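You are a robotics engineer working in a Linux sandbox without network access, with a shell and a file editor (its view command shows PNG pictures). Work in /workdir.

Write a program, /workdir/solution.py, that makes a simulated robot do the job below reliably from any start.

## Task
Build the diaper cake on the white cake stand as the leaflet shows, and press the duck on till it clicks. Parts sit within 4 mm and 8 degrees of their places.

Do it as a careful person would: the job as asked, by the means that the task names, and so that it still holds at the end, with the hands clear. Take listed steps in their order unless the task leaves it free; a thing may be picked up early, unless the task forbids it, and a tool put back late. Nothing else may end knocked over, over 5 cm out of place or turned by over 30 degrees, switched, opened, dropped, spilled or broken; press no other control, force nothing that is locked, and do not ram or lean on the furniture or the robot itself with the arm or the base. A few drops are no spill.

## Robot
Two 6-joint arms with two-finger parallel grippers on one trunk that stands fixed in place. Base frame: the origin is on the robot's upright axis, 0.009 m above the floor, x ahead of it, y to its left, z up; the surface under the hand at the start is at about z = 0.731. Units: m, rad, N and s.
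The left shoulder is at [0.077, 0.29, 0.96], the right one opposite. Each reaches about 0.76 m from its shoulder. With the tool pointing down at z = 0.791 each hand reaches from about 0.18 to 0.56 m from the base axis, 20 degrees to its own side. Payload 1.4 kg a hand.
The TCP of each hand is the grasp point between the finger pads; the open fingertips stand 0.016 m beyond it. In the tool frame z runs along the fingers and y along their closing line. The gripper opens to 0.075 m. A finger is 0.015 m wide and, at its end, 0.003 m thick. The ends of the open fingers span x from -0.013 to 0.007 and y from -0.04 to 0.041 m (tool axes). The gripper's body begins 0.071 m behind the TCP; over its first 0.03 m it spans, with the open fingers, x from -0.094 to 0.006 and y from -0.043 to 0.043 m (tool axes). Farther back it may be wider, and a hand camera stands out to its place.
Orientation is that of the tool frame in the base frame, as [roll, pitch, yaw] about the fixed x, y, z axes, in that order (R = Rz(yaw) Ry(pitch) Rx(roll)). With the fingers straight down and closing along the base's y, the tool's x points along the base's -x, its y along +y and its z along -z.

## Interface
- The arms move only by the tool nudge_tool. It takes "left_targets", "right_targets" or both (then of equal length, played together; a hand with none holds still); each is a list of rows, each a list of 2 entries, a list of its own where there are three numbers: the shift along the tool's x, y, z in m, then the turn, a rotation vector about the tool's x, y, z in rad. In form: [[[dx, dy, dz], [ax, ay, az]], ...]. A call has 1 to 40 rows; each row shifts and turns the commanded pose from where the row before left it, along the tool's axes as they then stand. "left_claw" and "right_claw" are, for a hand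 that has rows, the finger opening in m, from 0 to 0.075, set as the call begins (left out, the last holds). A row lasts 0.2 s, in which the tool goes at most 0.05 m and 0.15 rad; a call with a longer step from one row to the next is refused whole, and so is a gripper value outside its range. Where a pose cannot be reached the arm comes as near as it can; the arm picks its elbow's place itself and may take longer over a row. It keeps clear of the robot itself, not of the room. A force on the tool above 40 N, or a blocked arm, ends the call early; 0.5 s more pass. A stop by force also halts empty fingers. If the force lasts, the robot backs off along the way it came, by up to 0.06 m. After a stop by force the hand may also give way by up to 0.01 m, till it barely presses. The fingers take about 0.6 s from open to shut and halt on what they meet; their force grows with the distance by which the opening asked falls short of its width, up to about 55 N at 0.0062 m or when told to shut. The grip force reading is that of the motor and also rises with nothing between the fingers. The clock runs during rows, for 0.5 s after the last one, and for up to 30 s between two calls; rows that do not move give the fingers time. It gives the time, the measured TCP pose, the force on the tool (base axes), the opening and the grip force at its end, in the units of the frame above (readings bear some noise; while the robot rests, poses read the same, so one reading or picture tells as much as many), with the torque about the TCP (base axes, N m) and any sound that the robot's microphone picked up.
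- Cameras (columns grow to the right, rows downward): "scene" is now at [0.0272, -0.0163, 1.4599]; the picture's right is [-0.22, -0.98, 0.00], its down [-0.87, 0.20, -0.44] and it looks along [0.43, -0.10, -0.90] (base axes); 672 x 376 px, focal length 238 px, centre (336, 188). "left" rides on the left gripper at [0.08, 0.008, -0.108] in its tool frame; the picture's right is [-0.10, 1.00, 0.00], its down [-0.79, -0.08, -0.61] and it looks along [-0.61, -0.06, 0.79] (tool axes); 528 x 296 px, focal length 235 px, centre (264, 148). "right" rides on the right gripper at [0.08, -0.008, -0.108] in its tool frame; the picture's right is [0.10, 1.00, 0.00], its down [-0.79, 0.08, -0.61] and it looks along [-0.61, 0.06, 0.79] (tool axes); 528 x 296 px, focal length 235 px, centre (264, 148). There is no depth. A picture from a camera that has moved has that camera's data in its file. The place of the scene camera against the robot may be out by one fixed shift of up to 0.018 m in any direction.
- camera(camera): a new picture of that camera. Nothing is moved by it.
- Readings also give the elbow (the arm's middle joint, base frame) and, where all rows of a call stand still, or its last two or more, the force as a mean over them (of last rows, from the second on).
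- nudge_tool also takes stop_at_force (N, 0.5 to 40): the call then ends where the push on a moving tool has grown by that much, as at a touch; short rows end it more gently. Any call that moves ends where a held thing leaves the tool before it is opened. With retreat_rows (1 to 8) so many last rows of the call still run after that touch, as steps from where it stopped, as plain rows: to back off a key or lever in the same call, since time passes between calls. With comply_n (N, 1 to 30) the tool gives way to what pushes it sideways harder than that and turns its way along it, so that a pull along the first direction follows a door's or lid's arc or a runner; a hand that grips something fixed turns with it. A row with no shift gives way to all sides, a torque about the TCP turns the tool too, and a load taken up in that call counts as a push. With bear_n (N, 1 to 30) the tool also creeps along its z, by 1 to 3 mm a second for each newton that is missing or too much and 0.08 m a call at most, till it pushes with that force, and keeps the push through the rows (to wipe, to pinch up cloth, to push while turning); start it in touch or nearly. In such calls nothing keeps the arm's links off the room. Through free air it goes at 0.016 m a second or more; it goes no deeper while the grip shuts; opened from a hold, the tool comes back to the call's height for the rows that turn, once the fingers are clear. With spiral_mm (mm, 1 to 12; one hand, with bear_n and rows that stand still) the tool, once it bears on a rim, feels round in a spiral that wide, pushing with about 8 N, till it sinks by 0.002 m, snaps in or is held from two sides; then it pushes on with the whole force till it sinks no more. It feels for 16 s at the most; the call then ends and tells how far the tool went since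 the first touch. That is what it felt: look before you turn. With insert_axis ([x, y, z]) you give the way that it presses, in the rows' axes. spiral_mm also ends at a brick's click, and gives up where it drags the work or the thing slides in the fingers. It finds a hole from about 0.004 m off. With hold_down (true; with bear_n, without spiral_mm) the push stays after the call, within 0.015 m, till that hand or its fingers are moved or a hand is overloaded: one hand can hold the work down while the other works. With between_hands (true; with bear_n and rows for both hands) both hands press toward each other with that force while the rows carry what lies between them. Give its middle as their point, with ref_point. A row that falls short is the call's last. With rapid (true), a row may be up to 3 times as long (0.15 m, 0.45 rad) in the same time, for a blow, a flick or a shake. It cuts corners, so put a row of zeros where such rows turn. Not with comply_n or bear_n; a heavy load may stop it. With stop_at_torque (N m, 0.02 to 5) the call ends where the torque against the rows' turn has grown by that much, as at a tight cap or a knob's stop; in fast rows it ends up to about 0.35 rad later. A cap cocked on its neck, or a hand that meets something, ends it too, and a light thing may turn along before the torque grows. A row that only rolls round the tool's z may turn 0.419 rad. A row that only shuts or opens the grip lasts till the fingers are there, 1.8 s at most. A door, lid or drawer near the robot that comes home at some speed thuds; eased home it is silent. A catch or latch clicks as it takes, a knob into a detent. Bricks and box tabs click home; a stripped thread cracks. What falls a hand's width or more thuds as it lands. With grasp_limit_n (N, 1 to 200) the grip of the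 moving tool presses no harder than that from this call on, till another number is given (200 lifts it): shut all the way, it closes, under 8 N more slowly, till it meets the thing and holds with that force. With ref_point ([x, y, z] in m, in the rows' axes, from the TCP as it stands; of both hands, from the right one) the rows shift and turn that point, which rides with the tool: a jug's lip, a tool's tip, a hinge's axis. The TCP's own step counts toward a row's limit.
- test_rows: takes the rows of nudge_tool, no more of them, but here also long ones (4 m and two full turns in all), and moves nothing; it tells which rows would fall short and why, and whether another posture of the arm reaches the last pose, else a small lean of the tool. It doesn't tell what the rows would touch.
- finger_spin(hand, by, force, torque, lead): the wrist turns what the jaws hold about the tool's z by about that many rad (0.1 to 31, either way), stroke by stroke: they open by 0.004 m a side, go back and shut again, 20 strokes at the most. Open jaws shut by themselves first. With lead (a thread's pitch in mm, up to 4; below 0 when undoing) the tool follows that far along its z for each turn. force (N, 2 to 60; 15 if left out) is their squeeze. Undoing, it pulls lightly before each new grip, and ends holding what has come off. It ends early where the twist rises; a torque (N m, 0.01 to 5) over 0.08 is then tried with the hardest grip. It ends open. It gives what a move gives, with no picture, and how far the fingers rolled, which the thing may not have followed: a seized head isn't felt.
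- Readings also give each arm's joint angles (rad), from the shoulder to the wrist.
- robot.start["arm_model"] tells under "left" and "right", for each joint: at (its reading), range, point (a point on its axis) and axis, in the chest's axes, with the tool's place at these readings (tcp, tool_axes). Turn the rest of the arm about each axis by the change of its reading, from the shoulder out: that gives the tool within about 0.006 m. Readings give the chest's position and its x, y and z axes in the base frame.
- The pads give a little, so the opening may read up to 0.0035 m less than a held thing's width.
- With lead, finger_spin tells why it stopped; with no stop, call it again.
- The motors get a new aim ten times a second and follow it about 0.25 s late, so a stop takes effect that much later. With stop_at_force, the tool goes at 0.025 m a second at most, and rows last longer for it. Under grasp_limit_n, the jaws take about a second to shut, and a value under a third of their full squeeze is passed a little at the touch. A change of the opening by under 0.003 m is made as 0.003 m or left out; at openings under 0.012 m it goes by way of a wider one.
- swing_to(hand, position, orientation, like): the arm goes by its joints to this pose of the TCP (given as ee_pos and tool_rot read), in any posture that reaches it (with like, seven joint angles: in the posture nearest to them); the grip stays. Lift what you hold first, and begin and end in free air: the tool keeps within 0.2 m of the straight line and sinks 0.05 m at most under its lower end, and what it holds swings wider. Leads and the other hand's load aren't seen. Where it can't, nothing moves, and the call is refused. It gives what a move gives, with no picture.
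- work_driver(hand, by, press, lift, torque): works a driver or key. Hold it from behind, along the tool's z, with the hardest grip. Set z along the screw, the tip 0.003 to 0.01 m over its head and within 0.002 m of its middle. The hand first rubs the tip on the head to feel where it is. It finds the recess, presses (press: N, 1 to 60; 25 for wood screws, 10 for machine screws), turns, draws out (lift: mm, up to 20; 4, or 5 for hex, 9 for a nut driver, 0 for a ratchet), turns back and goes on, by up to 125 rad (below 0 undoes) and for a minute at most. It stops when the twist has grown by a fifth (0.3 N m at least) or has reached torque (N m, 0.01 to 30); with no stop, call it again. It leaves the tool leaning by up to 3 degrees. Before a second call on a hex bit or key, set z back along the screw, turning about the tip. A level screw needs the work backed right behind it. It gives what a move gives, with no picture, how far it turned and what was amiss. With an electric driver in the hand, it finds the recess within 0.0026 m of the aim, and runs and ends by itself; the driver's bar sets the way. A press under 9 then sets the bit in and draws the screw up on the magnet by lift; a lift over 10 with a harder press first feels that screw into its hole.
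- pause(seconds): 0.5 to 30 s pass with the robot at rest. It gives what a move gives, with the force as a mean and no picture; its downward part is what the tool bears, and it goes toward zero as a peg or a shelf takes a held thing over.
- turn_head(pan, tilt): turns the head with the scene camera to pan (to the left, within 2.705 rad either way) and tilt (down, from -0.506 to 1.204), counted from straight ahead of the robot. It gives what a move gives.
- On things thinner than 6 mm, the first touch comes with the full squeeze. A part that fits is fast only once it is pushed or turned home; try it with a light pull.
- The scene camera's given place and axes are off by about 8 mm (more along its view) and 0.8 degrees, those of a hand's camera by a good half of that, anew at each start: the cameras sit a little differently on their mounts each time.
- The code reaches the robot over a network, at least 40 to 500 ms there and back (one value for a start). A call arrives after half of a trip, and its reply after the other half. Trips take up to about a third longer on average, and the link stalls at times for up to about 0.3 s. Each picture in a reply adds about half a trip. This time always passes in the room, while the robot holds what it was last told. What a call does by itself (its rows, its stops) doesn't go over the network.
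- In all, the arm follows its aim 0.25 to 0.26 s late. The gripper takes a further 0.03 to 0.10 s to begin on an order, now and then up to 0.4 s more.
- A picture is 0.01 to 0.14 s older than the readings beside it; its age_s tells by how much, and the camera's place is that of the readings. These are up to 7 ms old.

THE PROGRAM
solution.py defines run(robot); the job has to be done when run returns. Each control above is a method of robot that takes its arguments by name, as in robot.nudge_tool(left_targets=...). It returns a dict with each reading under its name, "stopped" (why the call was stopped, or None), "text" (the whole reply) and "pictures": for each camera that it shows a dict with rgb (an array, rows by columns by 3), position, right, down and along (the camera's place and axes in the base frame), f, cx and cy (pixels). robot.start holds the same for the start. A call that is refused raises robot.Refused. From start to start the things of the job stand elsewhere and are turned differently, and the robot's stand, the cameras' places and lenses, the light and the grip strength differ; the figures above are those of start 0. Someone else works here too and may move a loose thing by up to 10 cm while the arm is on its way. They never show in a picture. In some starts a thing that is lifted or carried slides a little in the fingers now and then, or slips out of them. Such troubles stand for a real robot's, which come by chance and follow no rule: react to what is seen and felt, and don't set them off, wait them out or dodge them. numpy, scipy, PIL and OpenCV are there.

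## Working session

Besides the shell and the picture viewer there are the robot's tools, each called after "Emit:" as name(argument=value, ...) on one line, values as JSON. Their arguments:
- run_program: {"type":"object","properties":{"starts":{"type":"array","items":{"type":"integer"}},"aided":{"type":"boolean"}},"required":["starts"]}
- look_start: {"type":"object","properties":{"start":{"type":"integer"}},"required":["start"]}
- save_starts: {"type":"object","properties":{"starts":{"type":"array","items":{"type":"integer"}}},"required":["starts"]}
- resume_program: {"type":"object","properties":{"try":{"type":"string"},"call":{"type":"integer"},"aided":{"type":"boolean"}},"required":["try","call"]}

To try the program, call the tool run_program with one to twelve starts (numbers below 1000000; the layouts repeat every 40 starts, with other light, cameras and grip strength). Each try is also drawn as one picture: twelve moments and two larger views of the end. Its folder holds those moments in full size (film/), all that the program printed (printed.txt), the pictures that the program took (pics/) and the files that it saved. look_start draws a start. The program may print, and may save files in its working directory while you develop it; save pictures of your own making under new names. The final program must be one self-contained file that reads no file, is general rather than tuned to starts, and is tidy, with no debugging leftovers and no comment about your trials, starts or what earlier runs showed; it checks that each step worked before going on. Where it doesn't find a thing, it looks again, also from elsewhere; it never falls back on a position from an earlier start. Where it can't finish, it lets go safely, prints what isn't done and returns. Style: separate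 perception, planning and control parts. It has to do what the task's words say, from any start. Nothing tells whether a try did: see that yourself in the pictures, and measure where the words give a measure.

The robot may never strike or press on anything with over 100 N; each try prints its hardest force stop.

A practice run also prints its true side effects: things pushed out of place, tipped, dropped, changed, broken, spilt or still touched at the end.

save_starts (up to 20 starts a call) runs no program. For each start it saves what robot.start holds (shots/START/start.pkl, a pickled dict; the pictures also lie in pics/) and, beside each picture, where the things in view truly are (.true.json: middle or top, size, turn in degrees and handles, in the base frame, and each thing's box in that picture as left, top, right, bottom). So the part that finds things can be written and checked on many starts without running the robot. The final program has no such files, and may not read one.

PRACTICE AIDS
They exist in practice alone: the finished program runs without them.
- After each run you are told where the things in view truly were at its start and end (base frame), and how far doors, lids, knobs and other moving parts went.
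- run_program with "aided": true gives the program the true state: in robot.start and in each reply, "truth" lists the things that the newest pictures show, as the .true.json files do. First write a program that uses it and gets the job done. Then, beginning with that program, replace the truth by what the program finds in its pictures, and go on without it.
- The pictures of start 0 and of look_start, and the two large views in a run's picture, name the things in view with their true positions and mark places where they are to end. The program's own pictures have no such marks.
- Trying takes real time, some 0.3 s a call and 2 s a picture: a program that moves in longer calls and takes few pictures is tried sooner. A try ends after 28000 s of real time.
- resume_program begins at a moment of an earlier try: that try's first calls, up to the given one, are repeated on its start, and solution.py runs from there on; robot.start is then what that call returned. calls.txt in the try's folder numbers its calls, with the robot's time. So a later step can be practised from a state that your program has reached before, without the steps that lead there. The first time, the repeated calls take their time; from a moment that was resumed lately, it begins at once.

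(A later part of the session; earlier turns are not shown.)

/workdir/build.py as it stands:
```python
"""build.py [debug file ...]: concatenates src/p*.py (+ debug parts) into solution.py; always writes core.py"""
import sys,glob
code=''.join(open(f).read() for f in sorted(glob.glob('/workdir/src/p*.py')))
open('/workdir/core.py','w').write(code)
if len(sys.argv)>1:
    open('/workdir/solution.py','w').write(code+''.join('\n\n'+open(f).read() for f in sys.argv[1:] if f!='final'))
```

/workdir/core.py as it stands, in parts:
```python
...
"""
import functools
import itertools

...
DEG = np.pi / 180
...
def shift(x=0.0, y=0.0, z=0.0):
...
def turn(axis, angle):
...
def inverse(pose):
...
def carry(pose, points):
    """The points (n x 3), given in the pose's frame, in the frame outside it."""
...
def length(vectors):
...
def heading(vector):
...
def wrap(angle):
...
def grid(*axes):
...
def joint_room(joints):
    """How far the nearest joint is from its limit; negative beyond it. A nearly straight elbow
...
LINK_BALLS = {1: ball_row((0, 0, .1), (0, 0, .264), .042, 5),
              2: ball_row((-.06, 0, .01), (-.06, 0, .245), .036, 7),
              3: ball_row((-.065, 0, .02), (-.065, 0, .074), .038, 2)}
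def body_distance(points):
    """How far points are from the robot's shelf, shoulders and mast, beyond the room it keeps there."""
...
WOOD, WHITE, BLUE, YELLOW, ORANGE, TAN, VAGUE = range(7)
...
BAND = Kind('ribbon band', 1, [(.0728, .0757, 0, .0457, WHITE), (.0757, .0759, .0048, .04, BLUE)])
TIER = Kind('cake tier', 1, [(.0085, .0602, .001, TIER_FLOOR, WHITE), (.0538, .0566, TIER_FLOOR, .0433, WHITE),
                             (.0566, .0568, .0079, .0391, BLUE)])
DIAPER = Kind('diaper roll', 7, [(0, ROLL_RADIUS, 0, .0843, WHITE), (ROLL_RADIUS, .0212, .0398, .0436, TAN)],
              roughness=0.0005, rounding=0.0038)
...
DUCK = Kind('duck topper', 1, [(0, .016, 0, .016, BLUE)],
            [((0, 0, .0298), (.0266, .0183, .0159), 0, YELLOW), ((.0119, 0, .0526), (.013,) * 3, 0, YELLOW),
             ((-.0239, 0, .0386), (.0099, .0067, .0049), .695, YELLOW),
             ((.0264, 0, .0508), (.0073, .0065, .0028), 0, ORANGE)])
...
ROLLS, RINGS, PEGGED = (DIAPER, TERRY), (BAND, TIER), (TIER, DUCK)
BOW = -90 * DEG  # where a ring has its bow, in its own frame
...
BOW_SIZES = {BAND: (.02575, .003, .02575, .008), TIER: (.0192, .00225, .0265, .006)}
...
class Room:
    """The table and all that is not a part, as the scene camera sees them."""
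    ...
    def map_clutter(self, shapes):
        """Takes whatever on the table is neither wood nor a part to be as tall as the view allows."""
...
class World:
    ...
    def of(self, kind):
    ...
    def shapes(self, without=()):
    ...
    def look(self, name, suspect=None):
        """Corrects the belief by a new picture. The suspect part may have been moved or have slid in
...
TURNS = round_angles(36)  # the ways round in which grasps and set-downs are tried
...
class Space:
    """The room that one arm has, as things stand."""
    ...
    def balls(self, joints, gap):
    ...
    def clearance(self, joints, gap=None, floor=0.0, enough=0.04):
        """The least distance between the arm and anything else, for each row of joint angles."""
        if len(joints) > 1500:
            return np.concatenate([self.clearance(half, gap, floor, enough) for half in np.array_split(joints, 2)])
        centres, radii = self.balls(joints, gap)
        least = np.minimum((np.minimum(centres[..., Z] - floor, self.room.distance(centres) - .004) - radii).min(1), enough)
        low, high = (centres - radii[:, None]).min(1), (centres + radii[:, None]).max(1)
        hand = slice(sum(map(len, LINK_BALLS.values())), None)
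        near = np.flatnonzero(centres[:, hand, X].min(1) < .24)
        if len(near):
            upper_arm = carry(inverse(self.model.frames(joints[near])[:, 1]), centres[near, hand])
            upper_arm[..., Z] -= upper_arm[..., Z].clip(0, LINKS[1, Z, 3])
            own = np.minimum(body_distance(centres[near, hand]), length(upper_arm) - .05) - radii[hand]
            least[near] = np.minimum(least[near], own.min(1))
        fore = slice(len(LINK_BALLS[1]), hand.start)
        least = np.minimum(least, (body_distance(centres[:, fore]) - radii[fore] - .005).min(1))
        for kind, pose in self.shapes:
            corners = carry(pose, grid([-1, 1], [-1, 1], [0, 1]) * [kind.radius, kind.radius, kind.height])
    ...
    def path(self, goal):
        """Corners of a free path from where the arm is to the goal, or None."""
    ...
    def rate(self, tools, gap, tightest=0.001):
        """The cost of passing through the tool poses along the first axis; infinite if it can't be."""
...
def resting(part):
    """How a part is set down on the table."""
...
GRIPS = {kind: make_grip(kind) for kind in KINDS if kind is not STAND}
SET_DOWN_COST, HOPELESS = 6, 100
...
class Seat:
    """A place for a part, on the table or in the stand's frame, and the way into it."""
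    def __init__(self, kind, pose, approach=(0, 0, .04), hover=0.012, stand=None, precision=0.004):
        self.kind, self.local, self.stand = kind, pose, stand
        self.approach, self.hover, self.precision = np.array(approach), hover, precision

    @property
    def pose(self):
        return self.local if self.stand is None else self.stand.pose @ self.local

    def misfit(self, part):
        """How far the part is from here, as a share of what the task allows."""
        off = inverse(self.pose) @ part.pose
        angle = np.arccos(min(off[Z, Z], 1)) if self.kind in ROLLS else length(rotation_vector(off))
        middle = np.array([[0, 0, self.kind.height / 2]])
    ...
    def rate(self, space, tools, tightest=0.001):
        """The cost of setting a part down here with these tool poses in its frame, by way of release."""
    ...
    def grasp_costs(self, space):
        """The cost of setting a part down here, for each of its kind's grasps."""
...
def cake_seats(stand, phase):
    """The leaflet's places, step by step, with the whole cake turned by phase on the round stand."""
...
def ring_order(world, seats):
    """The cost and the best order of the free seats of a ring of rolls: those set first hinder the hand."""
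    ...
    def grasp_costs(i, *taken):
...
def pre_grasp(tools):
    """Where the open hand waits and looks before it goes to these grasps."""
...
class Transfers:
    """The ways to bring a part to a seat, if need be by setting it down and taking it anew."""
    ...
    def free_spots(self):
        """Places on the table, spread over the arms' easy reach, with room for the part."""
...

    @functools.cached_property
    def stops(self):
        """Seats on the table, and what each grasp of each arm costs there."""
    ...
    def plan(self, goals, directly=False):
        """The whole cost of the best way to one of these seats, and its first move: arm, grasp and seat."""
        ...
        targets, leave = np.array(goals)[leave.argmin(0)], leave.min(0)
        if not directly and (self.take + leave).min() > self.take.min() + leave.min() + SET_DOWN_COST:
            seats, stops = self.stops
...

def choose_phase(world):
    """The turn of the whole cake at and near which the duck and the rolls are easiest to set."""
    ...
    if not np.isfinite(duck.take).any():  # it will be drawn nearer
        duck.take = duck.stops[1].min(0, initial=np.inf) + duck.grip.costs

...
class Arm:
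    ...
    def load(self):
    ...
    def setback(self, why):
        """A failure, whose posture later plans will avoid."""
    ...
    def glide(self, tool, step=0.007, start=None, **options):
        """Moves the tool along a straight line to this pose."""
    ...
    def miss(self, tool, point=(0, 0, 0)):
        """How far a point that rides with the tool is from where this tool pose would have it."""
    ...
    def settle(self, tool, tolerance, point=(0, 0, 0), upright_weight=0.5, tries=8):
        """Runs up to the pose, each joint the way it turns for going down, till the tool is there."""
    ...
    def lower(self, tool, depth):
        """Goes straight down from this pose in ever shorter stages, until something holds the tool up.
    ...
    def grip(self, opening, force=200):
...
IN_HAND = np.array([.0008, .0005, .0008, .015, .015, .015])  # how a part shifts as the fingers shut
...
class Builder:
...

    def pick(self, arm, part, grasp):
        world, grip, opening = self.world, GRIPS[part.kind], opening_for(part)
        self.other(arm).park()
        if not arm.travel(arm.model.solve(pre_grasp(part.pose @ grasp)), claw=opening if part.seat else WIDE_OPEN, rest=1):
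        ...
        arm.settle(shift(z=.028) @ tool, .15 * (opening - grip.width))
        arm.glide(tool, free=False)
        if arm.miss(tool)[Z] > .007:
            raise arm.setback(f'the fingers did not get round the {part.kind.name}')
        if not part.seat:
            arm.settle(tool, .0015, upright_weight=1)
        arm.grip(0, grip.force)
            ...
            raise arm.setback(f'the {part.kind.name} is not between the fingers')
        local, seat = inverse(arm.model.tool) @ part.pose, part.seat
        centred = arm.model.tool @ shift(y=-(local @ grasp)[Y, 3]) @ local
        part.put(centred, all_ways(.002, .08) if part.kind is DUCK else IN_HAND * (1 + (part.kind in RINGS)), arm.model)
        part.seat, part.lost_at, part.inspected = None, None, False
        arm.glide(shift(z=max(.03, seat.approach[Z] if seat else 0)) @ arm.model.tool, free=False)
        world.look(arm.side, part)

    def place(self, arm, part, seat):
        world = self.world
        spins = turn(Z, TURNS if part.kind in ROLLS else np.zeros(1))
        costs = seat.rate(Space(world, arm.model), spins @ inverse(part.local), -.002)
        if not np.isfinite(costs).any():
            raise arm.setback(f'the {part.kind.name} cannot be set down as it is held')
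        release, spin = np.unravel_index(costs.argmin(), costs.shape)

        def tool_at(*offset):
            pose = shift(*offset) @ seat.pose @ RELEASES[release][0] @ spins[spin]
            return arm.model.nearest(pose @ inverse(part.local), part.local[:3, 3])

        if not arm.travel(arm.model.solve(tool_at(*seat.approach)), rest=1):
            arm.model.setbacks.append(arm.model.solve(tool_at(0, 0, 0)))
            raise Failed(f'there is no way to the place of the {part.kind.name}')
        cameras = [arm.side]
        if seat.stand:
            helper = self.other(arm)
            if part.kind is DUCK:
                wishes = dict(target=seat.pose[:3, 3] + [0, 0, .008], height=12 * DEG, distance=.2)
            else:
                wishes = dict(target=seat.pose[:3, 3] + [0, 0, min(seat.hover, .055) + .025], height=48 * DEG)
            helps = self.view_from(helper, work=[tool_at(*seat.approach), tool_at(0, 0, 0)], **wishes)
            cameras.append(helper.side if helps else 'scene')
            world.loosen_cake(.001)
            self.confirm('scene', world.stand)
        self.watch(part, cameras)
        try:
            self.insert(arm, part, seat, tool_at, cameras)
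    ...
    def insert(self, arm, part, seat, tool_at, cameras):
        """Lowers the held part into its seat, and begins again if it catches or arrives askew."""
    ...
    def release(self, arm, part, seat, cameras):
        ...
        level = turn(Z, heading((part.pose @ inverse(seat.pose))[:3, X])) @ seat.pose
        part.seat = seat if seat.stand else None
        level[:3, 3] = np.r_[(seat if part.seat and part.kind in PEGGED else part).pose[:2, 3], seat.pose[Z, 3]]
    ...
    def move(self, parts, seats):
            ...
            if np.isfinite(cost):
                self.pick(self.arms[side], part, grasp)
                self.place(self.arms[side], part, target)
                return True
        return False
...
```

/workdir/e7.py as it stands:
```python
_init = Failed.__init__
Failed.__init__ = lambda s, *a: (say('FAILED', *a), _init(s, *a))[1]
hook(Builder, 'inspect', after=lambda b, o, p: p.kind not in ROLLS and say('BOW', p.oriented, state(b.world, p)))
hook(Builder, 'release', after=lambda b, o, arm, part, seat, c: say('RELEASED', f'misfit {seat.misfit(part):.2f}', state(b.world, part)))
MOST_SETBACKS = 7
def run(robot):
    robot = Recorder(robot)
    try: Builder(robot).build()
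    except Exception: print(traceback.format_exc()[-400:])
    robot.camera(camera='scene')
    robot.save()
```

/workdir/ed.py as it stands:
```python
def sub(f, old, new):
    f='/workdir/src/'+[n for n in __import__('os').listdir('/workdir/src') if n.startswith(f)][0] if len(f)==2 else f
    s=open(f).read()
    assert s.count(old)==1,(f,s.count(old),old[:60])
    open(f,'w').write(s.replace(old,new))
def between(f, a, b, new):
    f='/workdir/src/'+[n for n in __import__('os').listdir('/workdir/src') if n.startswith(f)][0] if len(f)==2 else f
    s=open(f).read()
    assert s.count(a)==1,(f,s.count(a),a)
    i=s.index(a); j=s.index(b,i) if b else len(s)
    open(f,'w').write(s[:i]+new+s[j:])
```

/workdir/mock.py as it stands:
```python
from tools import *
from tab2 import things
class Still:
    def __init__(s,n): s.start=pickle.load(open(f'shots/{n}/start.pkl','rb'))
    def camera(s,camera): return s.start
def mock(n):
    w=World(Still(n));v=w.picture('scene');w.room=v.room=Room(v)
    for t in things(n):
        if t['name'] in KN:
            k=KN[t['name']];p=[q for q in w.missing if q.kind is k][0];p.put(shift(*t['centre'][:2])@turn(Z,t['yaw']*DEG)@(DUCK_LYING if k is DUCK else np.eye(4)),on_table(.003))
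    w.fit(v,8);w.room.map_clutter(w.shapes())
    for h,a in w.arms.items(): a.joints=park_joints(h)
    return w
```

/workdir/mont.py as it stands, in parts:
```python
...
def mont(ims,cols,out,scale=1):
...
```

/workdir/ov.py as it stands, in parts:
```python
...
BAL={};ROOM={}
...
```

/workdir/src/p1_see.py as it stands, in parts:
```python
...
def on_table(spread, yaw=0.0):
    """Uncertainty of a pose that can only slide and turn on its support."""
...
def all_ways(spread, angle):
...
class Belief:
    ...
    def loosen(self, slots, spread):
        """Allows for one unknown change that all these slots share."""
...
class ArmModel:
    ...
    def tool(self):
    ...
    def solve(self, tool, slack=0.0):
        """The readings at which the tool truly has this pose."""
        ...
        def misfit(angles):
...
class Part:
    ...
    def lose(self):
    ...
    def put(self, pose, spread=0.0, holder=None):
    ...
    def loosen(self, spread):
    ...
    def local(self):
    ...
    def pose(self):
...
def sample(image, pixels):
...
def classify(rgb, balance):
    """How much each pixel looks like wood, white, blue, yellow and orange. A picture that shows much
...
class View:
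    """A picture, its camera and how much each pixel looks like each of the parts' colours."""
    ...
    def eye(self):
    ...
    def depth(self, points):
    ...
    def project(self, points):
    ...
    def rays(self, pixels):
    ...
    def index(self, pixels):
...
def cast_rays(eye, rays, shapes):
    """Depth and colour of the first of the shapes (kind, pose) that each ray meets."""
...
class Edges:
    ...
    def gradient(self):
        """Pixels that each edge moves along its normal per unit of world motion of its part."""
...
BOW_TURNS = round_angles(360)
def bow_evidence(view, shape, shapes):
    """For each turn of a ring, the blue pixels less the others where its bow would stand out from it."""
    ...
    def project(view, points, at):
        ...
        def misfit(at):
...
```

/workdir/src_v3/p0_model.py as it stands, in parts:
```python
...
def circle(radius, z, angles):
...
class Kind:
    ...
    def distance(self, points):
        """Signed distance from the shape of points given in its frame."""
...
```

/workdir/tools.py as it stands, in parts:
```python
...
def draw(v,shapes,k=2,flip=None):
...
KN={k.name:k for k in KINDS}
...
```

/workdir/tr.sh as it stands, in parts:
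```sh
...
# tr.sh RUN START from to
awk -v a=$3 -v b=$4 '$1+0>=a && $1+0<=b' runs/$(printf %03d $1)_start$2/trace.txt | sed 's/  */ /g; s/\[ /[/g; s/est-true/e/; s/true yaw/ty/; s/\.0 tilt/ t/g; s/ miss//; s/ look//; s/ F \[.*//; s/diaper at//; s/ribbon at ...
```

```bash
cd /workdir && cat >> mock.py <<'E'
def restored(run,n,i):
    from ov import load
    get,L,log=load(run,n);v,sh,T=get(i);w=mock(n)
    for p in w.parts: p.lose()
    for k,P in sh: [q for q in w.missing if q.kind is k][0].put(P)
    if v.name=='scene': w.room=Room(v);w.room.map_clutter(w.shapes())
    return w,v
E
cat > t_last.py <<'E'
from mock import *
w,v=restored(20,16,775)
ins=[p for p in w.of(DIAPER) if length(p.middle-w.stand.middle)<.1];p=[p for p in w.of(DIAPER) if p not in ins];print([q.middle for q in p])
ph=np.angle(np.mean([np.exp(7j*heading(q.middle-w.stand.middle)) for q in ins]))/7
w.stand.put(shift(*w.stand.pose[:3,3]));seats=cake_seats(w.stand,ph-90*DEG)[DIAPER]
for q in ins: q.seat=min(seats,key=lambda s:s.misfit(q))
T=Transfers(w,p[0]);s=[s for s in seats if all(q.seat is not s for q in w.parts)][0]
print(T.take.min((1,2)),[s.grasp_costs(sp).min() for sp in T.spaces],heading(s.pose[:3,0])/DEG,np.round(T.free_spots(),2).tolist())
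print([np.flatnonzero(np.isfinite(s.grasp_costs(sp)).any(1)) for sp in T.spaces],[np.flatnonzero(np.isfinite(t).any(1)) for t in T.take])
print(T.plan([s])[0],ring_order(w,seats))
cv2.imwrite('v/a.png',draw(v,w.shapes(),1.5))
E
time python t_last.py
```

```text
[array([0.2 , 0.34, 0.04])]
[inf inf] [np.float64(3.4084381961431447), np.float64(6.754149449244176)] 93.37366643833263 [[0.2, 0.34], [0.33, 0.04], [0.39, -0.04], [0.26, 0.13], [0.45, -0.1], [0.27, 0.25], [0.27, 0.4], [0.41, 0.23], [0.38, 0.4], [0.49, 0.27], [0.63, -0.2], [0.43, 0.38]]
[array([ 1,  5,  7,  9, 10, 11, 12, 13]), array([10, 12, 13])] [array([], dtype=int64), array([], dtype=int64)]
inf (np.float64(4.227614776920962), (2,))
real	0m1.876s
user	0m2.012s
sys	0m0.223s
```

```bash
cd /workdir && cat >> t_last.py <<'E'
print(p[0].middle*1e3, [(z,w.room.distance(p[0].middle+[0,0,z])) for z in (0,.05,.1,.2)])
solid=w.room.field[...,0]<0;im=draw(v,w.shapes(),1.5)
for q in v.project(w.room.floor[solid]): cv2.circle(im,tuple((q*1.5).astype(int)),2,(0,0,255),-1)
for q in v.project(w.room.floor[w.room.table&(w.room.inland<.015)]): cv2.circle(im,tuple((q*1.5).astype(int)),1,(255,0,0),-1)
cv2.imwrite('v/a.png',im);print(w.room.floor[solid&(w.room.floor[...,0]<.3)&(w.room.floor[...,1]<.5)][::5,:2].round(2).tolist())
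E
python t_last.py | tail -2; grep -n "def body_distance" -B8 -A10 src/p0_model.py
```

```text
[203.79 337.63  42.15] [(0, np.float32(0.12499999)), (0.05, np.float32(0.1436607)), (0.1, np.float32(0.16992857)), (0.2, np.float32(0.24519992))]
[[0.16, 0.47], [0.23, 0.04]]
178-                          ball_row((.087, -.008, -.118), (.087, .008, -.118), .016, 2)])
179-MOTOR_BALLS = np.vstack([ball_row((-.044, 0, -.11), (-.044, 0, -.185), .034, 4),
180-                         ball_row((-.086, -.012, -.103), (-.086, .012, -.103), .02, 2)])
181-LINK_BALLS = {1: ball_row((0, 0, .1), (0, 0, .264), .042, 5),
182-              2: ball_row((-.06, 0, .01), (-.06, 0, .245), .036, 7),
183-              3: ball_row((-.065, 0, .02), (-.065, 0, .074), .038, 2)}
184-
185-
186:def body_distance(points):
187-    """How far points are from the robot's shelf, shoulders and mast, beyond the room it keeps there."""
188-    x, y, z = points[..., X], abs(points[..., Y]), points[..., Z]
189-    shelf = length(np.maximum(np.stack([x - .145, y - .42, z - .1], -1), 0)) - .026
190-    shoulder = np.hypot(np.maximum(np.hypot(x - .06, y - .3) - .05, 0), np.maximum(z - .22, 0)) - .028
191-    return np.minimum(np.minimum(shelf, shoulder), np.hypot(x + .02, y) - .105)
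192-
193-
194-def hand_pieces(gap):
195-    """The hand as groups of balls in the tool frame: two fingers, palm, motor, camera."""
196-    finger = FINGER_BALLS + [0, gap / 2, 0, 0]
```

View /workdir/v/a.png

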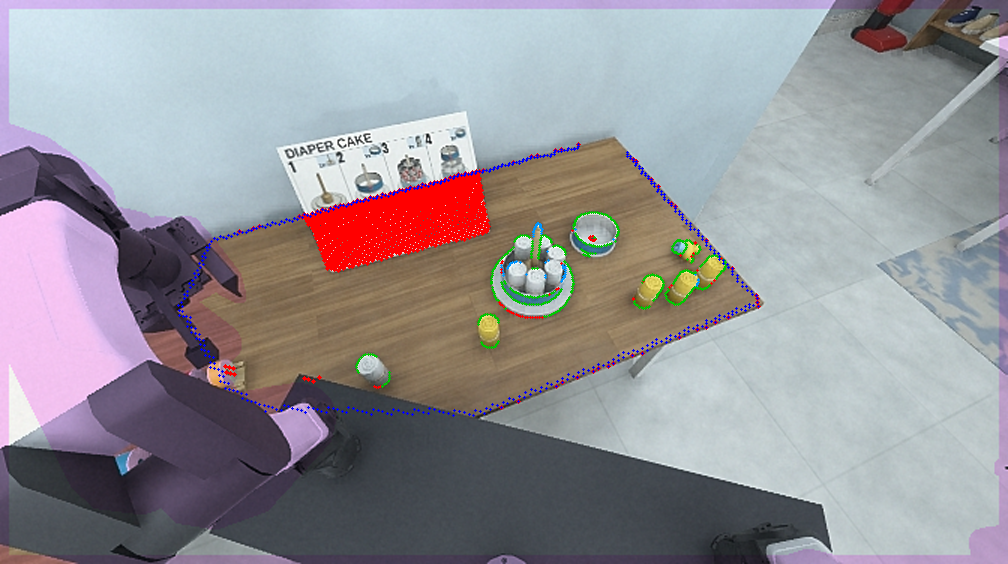

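```bash
cd /workdir && cat > t_last.py <<'E'
from mock import *
w,v=restored(20,16,775)
p=[p for p in w.of(DIAPER) if length(p.middle-w.stand.middle)>.1][0]
for x in (.216,.21,.204,.195,.185):
  p.put(shift(x,.337))
  for m in w.arms.values():
    sp=Space(w,m,without=[p]);t=p.pose@GRIPS[DIAPER].tools
    J=m.solve(np.array([pre_grasp(t),t]));room=joint_room(J).min(0);ok=room>.015
    c=np.array([sp.clearance(j[ok],.068) for j in J]);b=c.min(0).argmax()
    cen,rad=sp.balls(J[:,ok][:,b],.068);d=body_distance(cen)-rad;n=sum(map(len,LINK_BALLS.values()))
    k=d[:,n:].min(0).argmin()+n
    print(x,m.side,ok.sum(),c[:,b].round(4),np.argwhere(ok)[b],J[1][ok][b].round(2),d[:,k].round(4),cen[1,k].round(3),rad[k].round(3))
E
python t_last.py
```

```text
0.216 left 145 [0.02 0.01] [ 1 32] [ 0.06 -0.11  2.61  0.64  0.    0.76] [0.04 0.01] [0.18 0.31 0.12] 0.004
0.216 right 77 [0.02 0.01] [10 13] [ 1.13  1.42  0.54  0.41 -0.99 -0.7 ] [0.03 0.01] [0.18 0.32 0.07] 0.002
0.21 left 142 [0.01 0.  ] [ 0 33] [ 0.09 -0.08  2.63  0.59  0.    0.61] [0.01 0.  ] [0.13 0.38 0.2 ] 0.019
0.21 right 78 [0.02 0.01] [10 13] [ 1.14  1.38  0.61  0.36 -0.98 -0.69] [0.02 0.01] [0.18 0.32 0.07] 0.002
0.204 left 138 [0.01 0.  ] [ 0 33] [ 0.09 -0.1   2.65  0.59  0.    0.62] [0.01 0.  ] [0.12 0.38 0.2 ] 0.019
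0.204 right 79 [ 0.01 -0.  ] [12 13] [ 1.13  1.32  0.85 -0.01 -1.06 -0.54] [ 0.01 -0.  ] [0.17 0.32 0.07] 0.002
0.195 left 132 [ 0.01 -0.01] [ 1 33] [ 0.1  -0.18  2.67  0.66  0.    0.63] [ 0.03 -0.01] [0.17 0.31 0.11] 0.005
0.195 right 79 [ 0.   -0.01] [12 13] [ 1.15  1.3   0.91 -0.05 -1.05 -0.52] [ 0.01 -0.01] [0.16 0.32 0.07] 0.002
0.185 left 126 [ 0.01 -0.02] [ 1 33] [ 0.11 -0.23  2.7   0.67  0.    0.63] [ 0.02 -0.02] [0.16 0.31 0.1 ] 0.004
0.185 right 80 [-0.01 -0.02] [12 13] [ 1.16  1.28  0.96 -0.09 -1.04 -0.5 ] [-0.   -0.02] [0.15 0.32 0.07] 0.002
```

```bash
cd /workdir && python - <<'E'
import sys; sys.path.insert(0,'/workdir')
from ed import *
# soft self margin
sub('p3', "            least[near] = np.minimum(least[near], own.min(1))\n", "            least[near] = np.minimum(least[near], np.maximum(own, .004 + own / 5).min(1))  # it has room to spare\n")
# seat as a stop
sub('p3', '''        self.approach, self.hover, self.precision = np.array(approach), hover, precision

''', '''        self.approach, self.hover, self.precision = np.array(approach), hover, precision
        self.home = self

    def turned(self, rotation):
        """The same place with the part facing another way."""
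        seat = copy.copy(self)
        seat.local = self.local @ rotation
        return seat

''')
between('p3', "    @functools.cached_property\n    def stops", "def choose_phase", '''    def turned_seats(self, seat, rest):
        """The seat in all its turns, and what each grasp of each arm costs there."""
        tools = turn(Z, TURNS) @ rest @ self.grip.tools[:, :1]
        way_in = seat.pose @ np.array([pre_grasp(tools), tools])
        costs = np.array([np.maximum(seat.rate(space, tools)[0], space.rate(way_in, self.grip.opening, .003))
                          for space in self.spaces])
        if self.part.kind in ROLLS:
            return [(seat, costs.min(-1, keepdims=True))]
        return [(seat.turned(turn(Z, yaw) @ rest), np.roll(costs, -k, -1)) for k, yaw in enumerate(TURNS)]

    @functools.cached_property
    def table_stops(self):
        return [stop for spot in self.free_spots()
                for stop in self.turned_seats(Seat(self.part.kind, shift(*spot)), resting(self.part))]

    def plan(self, goals, directly=False):
        """The whole cost of the best way to one of these seats, and its first move: arm, grasp and seat."""
        leave = np.array([[seat.grasp_costs(space) for space in self.spaces] for seat in goals])
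        targets, leave, stops = np.array(goals)[leave.argmin(0)], leave.min(0), []
        if not directly and not (self.take + leave).min() < self.take.min() + leave.min() + SET_DOWN_COST:
            stops += self.table_stops
            if goals[0].stand and self.part.kind not in ROLLS:
                stops += [(seat, costs + SET_DOWN_COST) for seat, costs in self.turned_seats(goals[0], np.eye(4))]
        seats, costs = np.array([seat for seat, _ in stops]), np.array([costs for _, costs in stops])
        for _ in range(3 if stops else 0):
            onward = costs + (costs + self.grip.costs + leave).min((1, 2, 3), keepdims=True) + SET_DOWN_COST
            targets = np.where(onward.min(0) < leave, seats[onward.argmin(0)], targets)
            leave = np.minimum(leave, onward.min(0))
        best = np.unravel_index((self.take + leave).argmin(), leave.shape)
        return (self.take + leave)[best], self.spaces[best[0]].model.side, self.grip.tools[best[1:]], targets[best]


''')
sub('p3', "if not directly and not (self.take + leave).min() < self.take.min() + leave.min() + SET_DOWN_COST:", "if not directly and (self.take + leave).min() > self.take.min() + leave.min() + SET_DOWN_COST:")
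sub('p3', "duck.take = duck.stops[1].min(0, initial=np.inf) + duck.grip.costs", "duck.take = np.min([duck.take] + [costs for _, costs in duck.table_stops], 0) + duck.grip.costs")
sub('p0', "import functools\n", "import copy\nimport functools\n")
sub('p5', "part.seat = seat if seat.stand else None", "part.seat = seat.home if seat.stand else None")
# pick
between('p5', "        arm.glide(tool, free=False)\n        if arm.miss(tool)[Z] > .007:", "        if not part.seat:\n            arm.settle(tool, .0015", '''        if arm.lower(shift(z=.028) @ tool, .028) > .007:
            raise arm.setback(f'the fingers did not get round the {part.kind.name}')
''')
between('p5', "        local, seat = inverse(arm.model.tool) @ part.pose, part.seat", "        def tool_at(*offset):", '''        local, seat = inverse(arm.model.tool) @ part.pose, part.seat
        centred = arm.model.tool @ shift(y=-(local @ grasp)[Y, 3]) @ local
        part.put(centred, all_ways(.002, .08) if part.kind is DUCK else IN_HAND, arm.model)
        if part.kind in RINGS:  # it swings round till its wall lies flat on the pads
            part.loosen(all_ways(0, .06))
        part.seat, part.lost_at, part.inspected = None, None, False
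        arm.glide(shift(z=max(.03, seat.approach[Z] if seat else 0)) @ arm.model.tool, free=False)
        edges, share = world.look(arm.side, part).support[part]
        return (edges < 30 or share > .55) and (inverse(part.local) - grasp)[:3, 3] @ local[:3, :3].T @ arm.model.tool[Z, :3] < .008

    def release_costs(self, arm, part, seat):
        """The turns about its axis that make no difference to the held part, and what setting it
        down costs by way of release and by turn."""
        spins = turn(Z, TURNS if part.kind in ROLLS else np.zeros(1))
        return spins, seat.rate(Space(self.world, arm.model), spins @ inverse(part.local), -.002)

    def transfer(self, arm, part, grasp, seat):
        """Takes the part to the seat, or puts it back at once if it does not lie well in the hand."""
        origin = part.seat or Seat(part.kind, part.pose)
        firm = self.pick(arm, part, grasp)
        if origin.stand or firm and np.isfinite(self.release_costs(arm, part, seat)[1]).any():
            return self.place(arm, part, seat)
        arm.lower(arm.model.tool, (arm.model.tool - origin.pose @ grasp)[Z, 3])
        part.put(origin.pose, on_table(.004, .05))
        self.release(arm, part, origin, [arm.side])
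        raise arm.setback(f'the {part.kind.name} did not lie well in the hand')

    def place(self, arm, part, seat):
        world, (spins, costs) = self.world, self.release_costs(arm, part, seat)
        if not np.isfinite(costs).any():
            raise arm.setback(f'the {part.kind.name} cannot be set down as it is held')
        release, spin = np.unravel_index(costs.argmin(), costs.shape)
        part.lost_at = seat.home if seat.stand else None

''')
sub('p5', '''                self.pick(self.arms[side], part, grasp)
                self.place(self.arms[side], part, target)
''', '''                self.transfer(self.arms[side], part, grasp, target)
''')
sub('p5', '''    def pick(self, arm, part, grasp):
''', '''    def pick(self, arm, part, grasp):
        """Grips and lifts the part. Tells whether it is seen to be firmly held."""
''')
E
grep -n "lost_at" src/*.py; cat bowdata2.py
```

```text
src/p1_see.py:144:        self.lost_at = None  # the seat at which it went missing
src/p1_see.py:150:        self.lost_at = self.seat or self.lost_at
src/p2_world.py:208:        if part.lost_at and part.lost_at.misfit(part) < 1:
src/p2_world.py:209:            part.seat = part.lost_at
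src/p2_world.py:242:                if part.lost_at and self.of(STAND) and all(other.seat is not part.lost_at for other in self.parts):
src/p2_world.py:243:                    found.append((.3, part.lost_at.pose))
src/p5_job.py:152:        part.seat, part.lost_at, part.inspected = None, None, False
src/p5_job.py:179:        part.lost_at = seat.home if seat.stand else None
from ov import *
def data(runs):
    out=[]
    for d in sorted(sum([glob.glob(f'runs/{r:03d}_*') for r in runs],[])):
        run,s=int(d[5:8]),int(d.split('start')[1]);get,L,log=load(run,s);last={}
        for i,(name,pose,hid,shapes,T) in L.items():
            if name=='scene': continue
            for n,P in shapes:
                k=KN[n];t=[t for t in T if t['name']==n]
                if k not in RINGS or not t or length(pose[:3,3]-P[:3,3])>.33: continue
                P=P@turn(Z,t[0]['yaw']*DEG-heading(P[:3,0]));eye=carry(inverse(P),pose[None,:3,3])[0]
                if any(length(eye-e)<.04 for e in last.get(k,[])): continue
                last.setdefault(k,[]).append(eye)
                v,sh,_=get(i);sh=[(a,P if a is k else b) for a,b in sh]
                b=carry(P,circle(k.tubes[-1][1]+.003,.025,np.array([BOW])))
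                if v.shows(v.project(b))[0] and abs(wrap(heading(eye)-BOW))<110*DEG: out.append((run,s,i,k,v,P,sh,eye))
    return out
if __name__=='__main__':
    D=data([17]);ims=[]
    for run,s,i,k,v,P,sh,eye in D:
        e=bow_evidence(v,(k,P),sh);es=ndimage.gaussian_filter1d(e,1,mode='wrap')
        if e.max()>25:
            tx=f"{s}/{i} {k.name[-4:]} az {wrap(heading(eye)-BOW)/DEG:.0f} el {np.arctan2(eye[2],length(eye[:2]))/DEG:.0f} sc {e.max():.0f} err {wrap(BOW_TURNS[es.argmax()])/DEG:.0f}"
            im=crop(v,carry(P,circle(k.tubes[-1][1],.025,np.array([BOW])))[0],.04,260);cv2.putText(im,tx,(2,12),0,.38,(0,0,255),1);ims.append(im)
    print(len(D),len(ims));mont.mont(ims[:24],6,'v/a.png')
```

```bash
cd /workdir && python - <<'E'
import sys; sys.path.insert(0,'/workdir')
from ed import *
sub('p5', "(inverse(part.local) - grasp)[:3, 3] @ local[:3, :3].T @ arm.model.tool[Z, :3] < .008", "arm.miss(part.pose @ grasp)[Z] < .007")
E
python build.py dbg.py e7.py; cat > t_bow3.py <<'E'
from ov import *
import re,os
def data():
    out=[]
    for d in sorted(glob.glob('runs/019_*')+glob.glob('runs/020_*')):
        run,s=int(d[5:8]),int(d.split('start')[1]);get,L,log=load(run,s);pend=[]
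        for line in open(d+'/trace.txt'):
            i=int(line.split()[0])
            if 'RELEASED' in line or 'look scene' in line or 'all 0 0.00' in line: pend=[]
            elif ' look ' in line and i>22: pend.append(i)
            elif 'BOW' in line:
                if 'duck' not in line and not (run==20 and s==16 and i>91):
                    k=BAND if 'ribbon' in line else TIER;vs=[]
                    for j in pend:
                        v,sh,T=get(j);t=[t for t in T if t['name']==k.name];P=[P for a,P in sh if a is k][0]
                        if t and P[2,2]>.9999:
                            P=P@turn(Z,t[0]['yaw']*DEG-heading(P[:3,0]));sh=[(a,P if a is k else b) for a,b in sh]
                            h,w=v.hidden.shape;depth,colours=(a.reshape(w,h).T for a in cast_rays(v.eye,v.rays(grid(range(w),range(h))),sh))
                            hw,proud,mid,hh=BOW_SIZES[k];o,al,up=grid(np.linspace(-.0004,proud,5),np.linspace(-1,1,61),np.linspace(-1,1,15)).T
                            pts=carry(P@turn(Z,BOW_TURNS+BOW),np.c_[k.tubes[-1][1]+o,hw*al,mid+up*(.004+(hh-.004)*abs(al))])
                            r,c=v.index(v.project(pts));px=np.sort(np.where(v.depth(pts)<depth[r,c],r*w+c,0));u=np.diff(px)>0
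                            from scipy.sparse import csr_matrix
                            M=csr_matrix((np.ones(u.sum(),np.float32),(np.nonzero(u)[0],px[:,1:][u])),shape=(360,h*w))
                            vs.append((j,v.rgb.astype(np.uint8),BAL[(d,v.name)].copy(),v.hidden>0,colours.astype(np.int8),M,carry(inverse(P),v.eye[None])[0]))
                    out.append((run,s,i,k.name,P[2,3]>.01,vs))
                pend=[]
    return out
pickle.dump(data(),open('bow.pkl','wb'))
E
time python t_bow3.py; ls -la bow.pkl
```

```text
-rw-r--r-- 1 agent agent 328425023 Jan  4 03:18 bow.pkl
real	0m36.683s
user	1m2.555s
sys	0m3.139s
```

```bash
cd /workdir && cat > t_bow4.py <<'E'
from tools import *
D=pickle.load(open('bow.pkl','rb'))
def hue(rgb,bal,sig=.7):
    r,g,b=cv2.split(cv2.GaussianBlur(rgb.astype(np.float32),(0,0),sig));return (g-r)/(g+r+10)-(r-b)/(r+b+10)+bal[1]-bal[0]
def old(rgb,bal,hid,col): return classify(rgb.astype(np.float32),bal.copy())@[-1,-1,1,-1,-1]*~hid*~ndimage.binary_dilation(col==BLUE)
def mk(tw,tb,s):
    def f(rgb,bal,hid,col):
        return np.tanh((hue(rgb,bal)-np.where(col==WOOD,tb,tw))/s)*~hid*~ndimage.binary_dilation(col==BLUE)
    return f
def test(f,show=False,det=0):
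    R=[]
    for run,s,i,k,seated,vs in D:
        if not vs: continue
        es=[ndimage.gaussian_filter1d(M@f(rgb,bal,hid,col).ravel(),1.5,mode='wrap') for j,rgb,bal,hid,col,M,eye in vs];e=sum(es)
        b=e.argmax();err=wrap(BOW_TURNS[b])/DEG;riv=e[abs(wrap(BOW_TURNS))>25*DEG].max()
        R.append((seated,err,e.max(),riv,len(vs)))
        if show and (e.max()<60 or abs(err)>2): print(run,s,i,k[-4:],int(seated),f'err {err:.0f} max {e.max():.0f} riv {riv:.0f}',' '.join(f"{v[0]}:{wrap(heading(v[-1])-BOW)/DEG:.0f}/{np.arctan2(v[-1][2],length(v[-1][:2]))/DEG:.0f}/{length(v[-1]):.2f}={x[0]:.0f}" for v,x in zip(vs,es)))
    R=np.array(R)
    for q in (0,1):
        r=R[R[:,0]==q];ok=r[:,2]>15;print(q,len(r),'seen',ok.sum(),'rms',np.sqrt(np.mean(r[ok,1].clip(-10,10)**2)).round(2),'>2:',(abs(r[ok,1])>2).sum(),'max',np.percentile(r[:,2],[10,50]).round(),'riv',np.percentile(r[:,3],[90,100]).round(),end=' | ')
    print()
if __name__=='__main__':
  test(old,True)
  for a in ((.2,.2,.06),(.15,.15,.06),(.12,.1,.06),(.15,.05,.1),(.15,.1,.15),(.1,.05,.15),(.2,.1,.2)): print(a,end=' ');test(mk(*a))
E
time python t_bow4.py
```

```text
19 16 28 band 0 err 2 max 76 riv -13 26:159/60/0.31=0 28:31/60/0.30=68
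19 16 73 band 1 err 1 max 59 riv -10 63:-85/29/0.30=86 67:46/72/0.35=-30 69:5/83/0.39=-82 73:-86/40/0.30=85
19 21 398 tier 0 err 2 max 5 riv 0 386:-131/40/0.35=0 388:-169/40/0.38=0 390:-152/40/0.31=0 392:-114/29/0.33=3 394:177/31/0.37=0 396:-115/32/0.31=-2 398:-134/39/0.31=0
19 21 484 tier 1 err -3 max 111 riv 0 478:52/48/0.25=75 481:-28/39/0.30=0 484:33/48/0.25=25
19 24 99 band 1 err 2 max 67 riv 19 90:-78/39/0.35=25 94:58/81/0.34=-16 96:-103/32/0.28=-17 99:-79/39/0.31=63
19 24 466 tier 0 err 3 max 59 riv -3 451:139/39/0.36=0 454:30/29/0.36=0 457:105/39/0.31=26 460:62/39/0.41=20 462:27/29/0.40=0 464:46/37/0.40=6 466:29/28/0.35=0
19 24 555 tier 1 err 1 max 30 riv -135 539:-54/80/0.29=11 542:62/70/0.26=41 545:-38/80/0.29=-94 548:-81/28/0.26=62 551:117/43/0.29=-6 553:-40/82/0.30=-6 555:103/21/0.28=15
19 25 431 tier 0 err -3 max 12 riv 0 415:42/38/0.35=9 417:28/37/0.30=0 419:-5/39/0.36=0 422:-37/39/0.45=-0 425:26/39/0.31=0 428:-35/39/0.41=-0 431:9/39/0.31=0
19 25 501 tier 1 err -3 max 147 riv 70 499:75/39/0.25=78 501:57/21/0.27=61
19 5 322 tier 0 err -3 max 250 riv 156 314:171/39/0.30=0 316:75/41/0.30=87 318:74/40/0.30=82 320:79/38/0.30=35 322:76/30/0.32=32
20 16 91 band 0 err -22 max -71 riv -72 69:-50/59/0.25=0 74:59/82/0.34=-88 76:-140/50/0.31=0 79:-65/59/0.26=0
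20 21 379 tier 0 err 14 max 0 riv 0 367:-118/28/0.35=-6 369:177/29/0.39=0 371:-165/39/0.35=0 373:-114/30/0.33=-4 375:177/31/0.37=0 377:-115/32/0.32=-7 379:-134/38/0.35=0
20 22 339 tier 0 err -4 max -0 riv -95 327:-149/50/0.30=0 329:117/41/0.30=-11 331:150/50/0.30=0 333:-130/41/0.29=0 335:116/30/0.32=-1 337:-128/43/0.28=-0 339:-179/50/0.30=0
20 25 425 tier 0 err -1 max 16 riv 0 411:43/40/0.35=15 413:28/39/0.30=-0 415:-5/38/0.35=0 418:-37/29/0.35=-0 421:27/41/0.30=0 423:-6/39/0.35=0 425:10/40/0.30=0
20 3 38 band 0 err 0 max 50 riv -205 25:-120/39/0.31=-0 28:118/59/0.31=-9 30:-169/60/0.30=0 32:-39/81/0.30=4 34:56/71/0.30=43 36:-33/81/0.30=4 38:10/82/0.30=8
20 4 79 band 1 err 99 max 0 riv 0 67:114/31/0.29=-5 69:-113/41/0.29=-11 71:115/30/0.27=-2 73:114/40/0.30=-8 75:-112/30/0.28=-14 77:114/31/0.29=-8 79:-112/33/0.27=-11
0 55 seen 50 rms 1.07 >2: 3 max [30. 84.] riv [ 50. 165.] | 1 30 seen 29 rms 1.36 >2: 3 max [ 61. 113.] riv [140. 238.] | 
(0.2, 0.2, 0.06) 0 55 seen 50 rms 1.02 >2: 3 max [27. 82.] riv [ 48. 168.] | 1 30 seen 29 rms 1.46 >2: 4 max [ 61. 117.] riv [148. 248.] | 
(0.15, 0.15, 0.06) 0 55 seen 50 rms 1.09 >2: 3 max [37. 98.] riv [ 57. 180.] | 1 30 seen 29 rms 1.39 >2: 4 max [ 92. 143.] riv [161. 263.] | 
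(0.12, 0.1, 0.06) 0 55 seen 52 rms 1.12 >2: 4 max [ 39. 108.] riv [ 66. 189.] | 1 30 seen 29 rms 1.47 >2: 5 max [101. 165.] riv [170. 277.] | 
(0.15, 0.05, 0.1) 0 55 seen 53 rms 1.21 >2: 4 max [ 41. 109.] riv [ 75. 199.] | 1 30 seen 29 rms 1.29 >2: 3 max [ 90. 153.] riv [174. 287.] | 
(0.15, 0.1, 0.15) 0 55 seen 51 rms 1.04 >2: 3 max [36. 99.] riv [ 64. 184.] | 1 30 seen 29 rms 1.25 >2: 2 max [ 83. 143.] riv [161. 268.] | 
(0.1, 0.05, 0.15) 0 55 seen 51 rms 1.14 >2: 3 max [ 39. 110.] riv [ 74. 196.] | 1 30 seen 29 rms 1.46 >2: 4 max [ 94. 173.] riv [173. 282.] | 
(0.2, 0.1, 0.2) 0 55 seen 50 rms 1.08 >2: 2 max [33. 90.] riv [ 61. 178.] | 1 30 seen 29 rms 1.25 >2: 2 max [ 63. 105.] riv [149. 258.] | 
real	0m6.583s
user	0m5.:00s
sys	0m0.764s
```

```bash
cd /workdir && cat > t_bow5.py <<'E'
from ov import *
D=pickle.load(open('bow.pkl','rb'));ims=[];G={};out=[]
for run,s,i,kn,seated,vs in D:
    k=KN[kn];o=[]
    for j,rgb,bal,hid,col,M,eye in vs:
        if (run,s) not in G: G[run,s]=load(run,s)[0]
        v,sh,T=G[run,s](j);t=[t for t in T if t['name']==k.name];P=[P for a,P in sh if a is k][0];P=P@turn(Z,t[0]['yaw']*DEG-heading(P[:3,0]))
        o.append((j,dict(rgb=rgb,f=v.focal,cx=264,cy=148,right=[1,0,0],down=[0,1,0],along=[0,0,1],position=[0,0,0]),bal,hid,v.pose,P,[(a.name,P if a is k else b) for a,b in sh],eye))
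        az,el=wrap(heading(eye)-BOW)/DEG,np.arctan2(eye[2],length(eye[:2]))/DEG
        if abs(az)<70 and el<62:
            a,z=np.meshgrid(np.linspace(-50,50,200)*DEG,np.linspace(.045,0,80))
            px=v.project(carry(P,circle(k.tubes[-1][1]+BOW_SIZES[k][1],z.ravel(),a.ravel()+BOW))).reshape(80,200,2)
            im=np.ascontiguousarray(sample(v.rgb,px)[...,::-1].astype(np.uint8));cv2.putText(im,f'{s}/{j} {kn[-4]} {az:.0f} {el:.0f}',(1,9),0,.33,(0,0,255),1);ims.append(im)
    out.append((run,s,i,kn,seated,o))
pickle.dump(out,open('bow.pkl','wb'))
print(len(ims));mont.mont(ims[::max(1,len(ims)//48)][:48],6,'v/a.png')
E
time python t_bow5.py
```

```text
107
real	0m10.256s
user	0m9.216s
sys	0m1.148s
```

View /workdir/v/a.png

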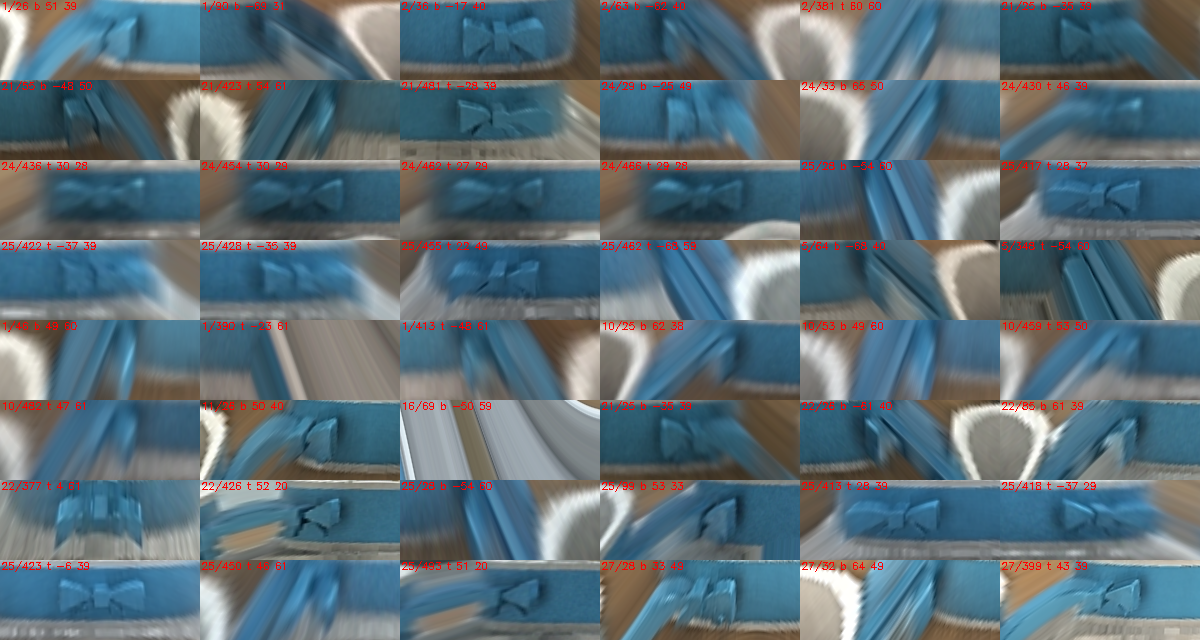

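```bash
cd /workdir && cat > t_bow6.py <<'E'
from tools import *
D=pickle.load(open('bow.pkl','rb'));S=[]
for run,s,i,kn,seated,vs in D:
    o=[]
    for j,pic,bal,hid,cam,P,sh,eye in vs:
        v=View(pic,'left',bal.copy());v.pose=cam;v.hidden=hid.astype(np.uint8);h,w=hid.shape;sh=[(KN[a],b) for a,b in sh]
        depth,col=(a.reshape(w,h).T for a in cast_rays(v.eye,v.rays(grid(range(w),range(h))),sh))
        rib=ndimage.binary_erosion((col==BLUE)&~hid,iterations=2)
        slope=np.dstack(np.gradient(np.log(cv2.GaussianBlur(v.rgb.sum(2),(0,0),.7)+30))[::-1])
        slope/=np.median(np.r_[length(slope[rib]),.01])+.001
        e0=bow_evidence(v,(KN[kn],P),sh);v.colours=v.rgb=None
        o.append((j,v,KN[kn],P,depth.astype(np.float32),rib,slope,eye,e0))
    S.append((run,s,i,kn,seated,o))
def relief(d,par,turns,base=1.5,cap=4):
    j,v,k,P,depth,rib,slope,eye,e0=d;W,x,mid,H,kn,h=np.array(par)/1e3
    c=np.array([[0,kn,h],[0,W,H],[0,W,-H],[0,kn,-h],[0,kn,h]]);c=np.vstack([c,c*[1,-1,1]])+[k.tubes[-1][1]+x,0,mid]
    pts=carry(P@turn(Z,turns+BOW),np.vstack([np.linspace(a,b,10,endpoint=False) for a,b in zip(c,c[1:])]))
    px=v.project(pts);al=np.diff(px,axis=1);m=px[:,:-1]+al/2;g=sample(slope,m);r,cc=v.index(m)
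    L=length(al)+1e-9;a=abs(g[...,0]*al[...,1]-g[...,1]*al[...,0])/L
    return np.sum((cap*np.tanh(a/cap)-base)*L*rib[r,cc]*(v.depth(pts[:,:-1])<depth[r,cc]),1)
PAR={}
for k in RINGS:
    L=[d for s in S for d in s[-1] if d[2] is k and abs(wrap(heading(d[7])-BOW))<55*DEG]
    f=lambda par:-sum(relief(d,par,np.zeros(1))[0] for d in L)
    par=np.r_[np.array(BOW_SIZES[k])*1e3,4,4];best=b0=f(par)
    for st in (1,.5,.25):
        for j in range(6):
            for sg in (1,-1):
                while True:
                    p=par.copy();p[j]+=sg*st;c=f(p)
                    if c<best: par,best=p,c
                    else: break
    print(k.name,par,b0,best);PAR[k]=par
for base,cap in ((1,3),(1.5,4),(1.5,8),(2,8)):
  R=[]
  for s in S:
    for d in s[-1]:
        e=relief(d,PAR[d[2]],BOW_TURNS,base,cap);R.append((abs(wrap(heading(d[7])-BOW))/DEG,e.max(),wrap(BOW_TURNS[e.argmax()])/DEG,e.max()-e[abs(wrap(BOW_TURNS-BOW_TURNS[e.argmax()]))>4.5*DEG].max()))
  R=np.array(R);print(base,cap,'hidden bow: max',np.percentile(R[R[:,0]>110,1],[50,90,100]).round())
  for a,b in ((0,30),(30,50),(50,70),(70,110)):
    r=R[(R[:,0]>=a)&(R[:,0]<b)];g=r[:,1]>20;print('  ',a,b,len(r),g.sum(),'max',np.percentile(r[:,1],[10,50]).round(),'sharp',np.median(r[:,3]).round(),'err',np.sort(abs(r[g,2]))[-6:],np.median(abs(r[g,2])))
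pickle.dump([(s[:5],[(d[8],relief(d,PAR[d[2]],BOW_TURNS,1.5,8)) for d in s[-1]]) for s in S],open('bow2.pkl','wb'))
E
time python t_bow6.py
```

```text
ribbon band [26.25  3.5  25.75  9.25  4.25  2.  ] -491.307414836125 -636.0353443142355
cake tier [20.95  2.75 27.5   9.75  3.75  2.25] -1935.0554815939233 -3005.9939861820344
1 3 hidden bow: max [13. 27. 57.]
   0 30 27 18 max [  0. 118.] sharp 60.0 err [1. 2. 2. 2. 2. 4.] 0.9999999999999887
   30 50 48 27 max [ 0. 23.] sharp 4.0 err [ 8.  9. 14. 15. 16. 25.] 2.0000000000000027
   50 70 58 28 max [ 0. 20.] sharp 3.0 err [14. 15. 15. 16. 44. 49.] 9.99999999999999
   70 110 67 23 max [ 0. 16.] sharp 3.0 err [147. 147. 149. 149. 153. 159.] 134.0
1.5 4 hidden bow: max [ 9. 26. 49.]
   0 30 27 15 max [  0. 104.] sharp 57.0 err [1. 1. 1. 2. 2. 2.] 0.9999999999999887
   30 50 48 19 max [0. 9.] sharp 3.0 err [2. 2. 2. 3. 3. 6.] 0.9999999999999887
   50 70 58 22 max [0. 9.] sharp 3.0 err [ 9. 10. 11. 14. 15. 16.] 4.000000000000005
   70 110 67 15 max [0. 9.] sharp 3.0 err [147. 148. 149. 154. 156. 163.] 144.0
1.5 8 hidden bow: max [14. 41. 78.]
   0 30 27 17 max [  0. 172.] sharp 97.0 err [1. 1. 2. 2. 2. 4.] 0.9999999999999887
   30 50 48 24 max [ 0. 19.] sharp 7.0 err [ 3.  3.  4.  6. 15. 16.] 1.9999999999999774
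   50 70 58 26 max [ 0. 16.] sharp 3.0 err [14. 15. 15. 15. 16. 44.] 4.5
   70 110 67 26 max [ 0. 13.] sharp 5.0 err [149. 154. 156. 160. 164. 178.] 134.0
2 8 hidden bow: max [10. 34. 65.]
   0 30 27 15 max [  0. 121.] sharp 102.0 err [1. 1. 1. 2. 2. 2.] 0.9999999999999887
   30 50 48 18 max [0. 4.] sharp 3.0 err [2. 2. 2. 2. 3. 3.] 0.9999999999999887
   50 70 58 23 max [0. 7.] sharp 3.0 err [ 7.  7.  9.  9. 11. 14.] 4.000000000000005
   70 110 67 18 max [0. 8.] sharp 4.0 err [148. 149. 154. 156. 164. 178.] 140.0
real	0m39.051s
user	1m9.064s
sys	0m3.938s
```

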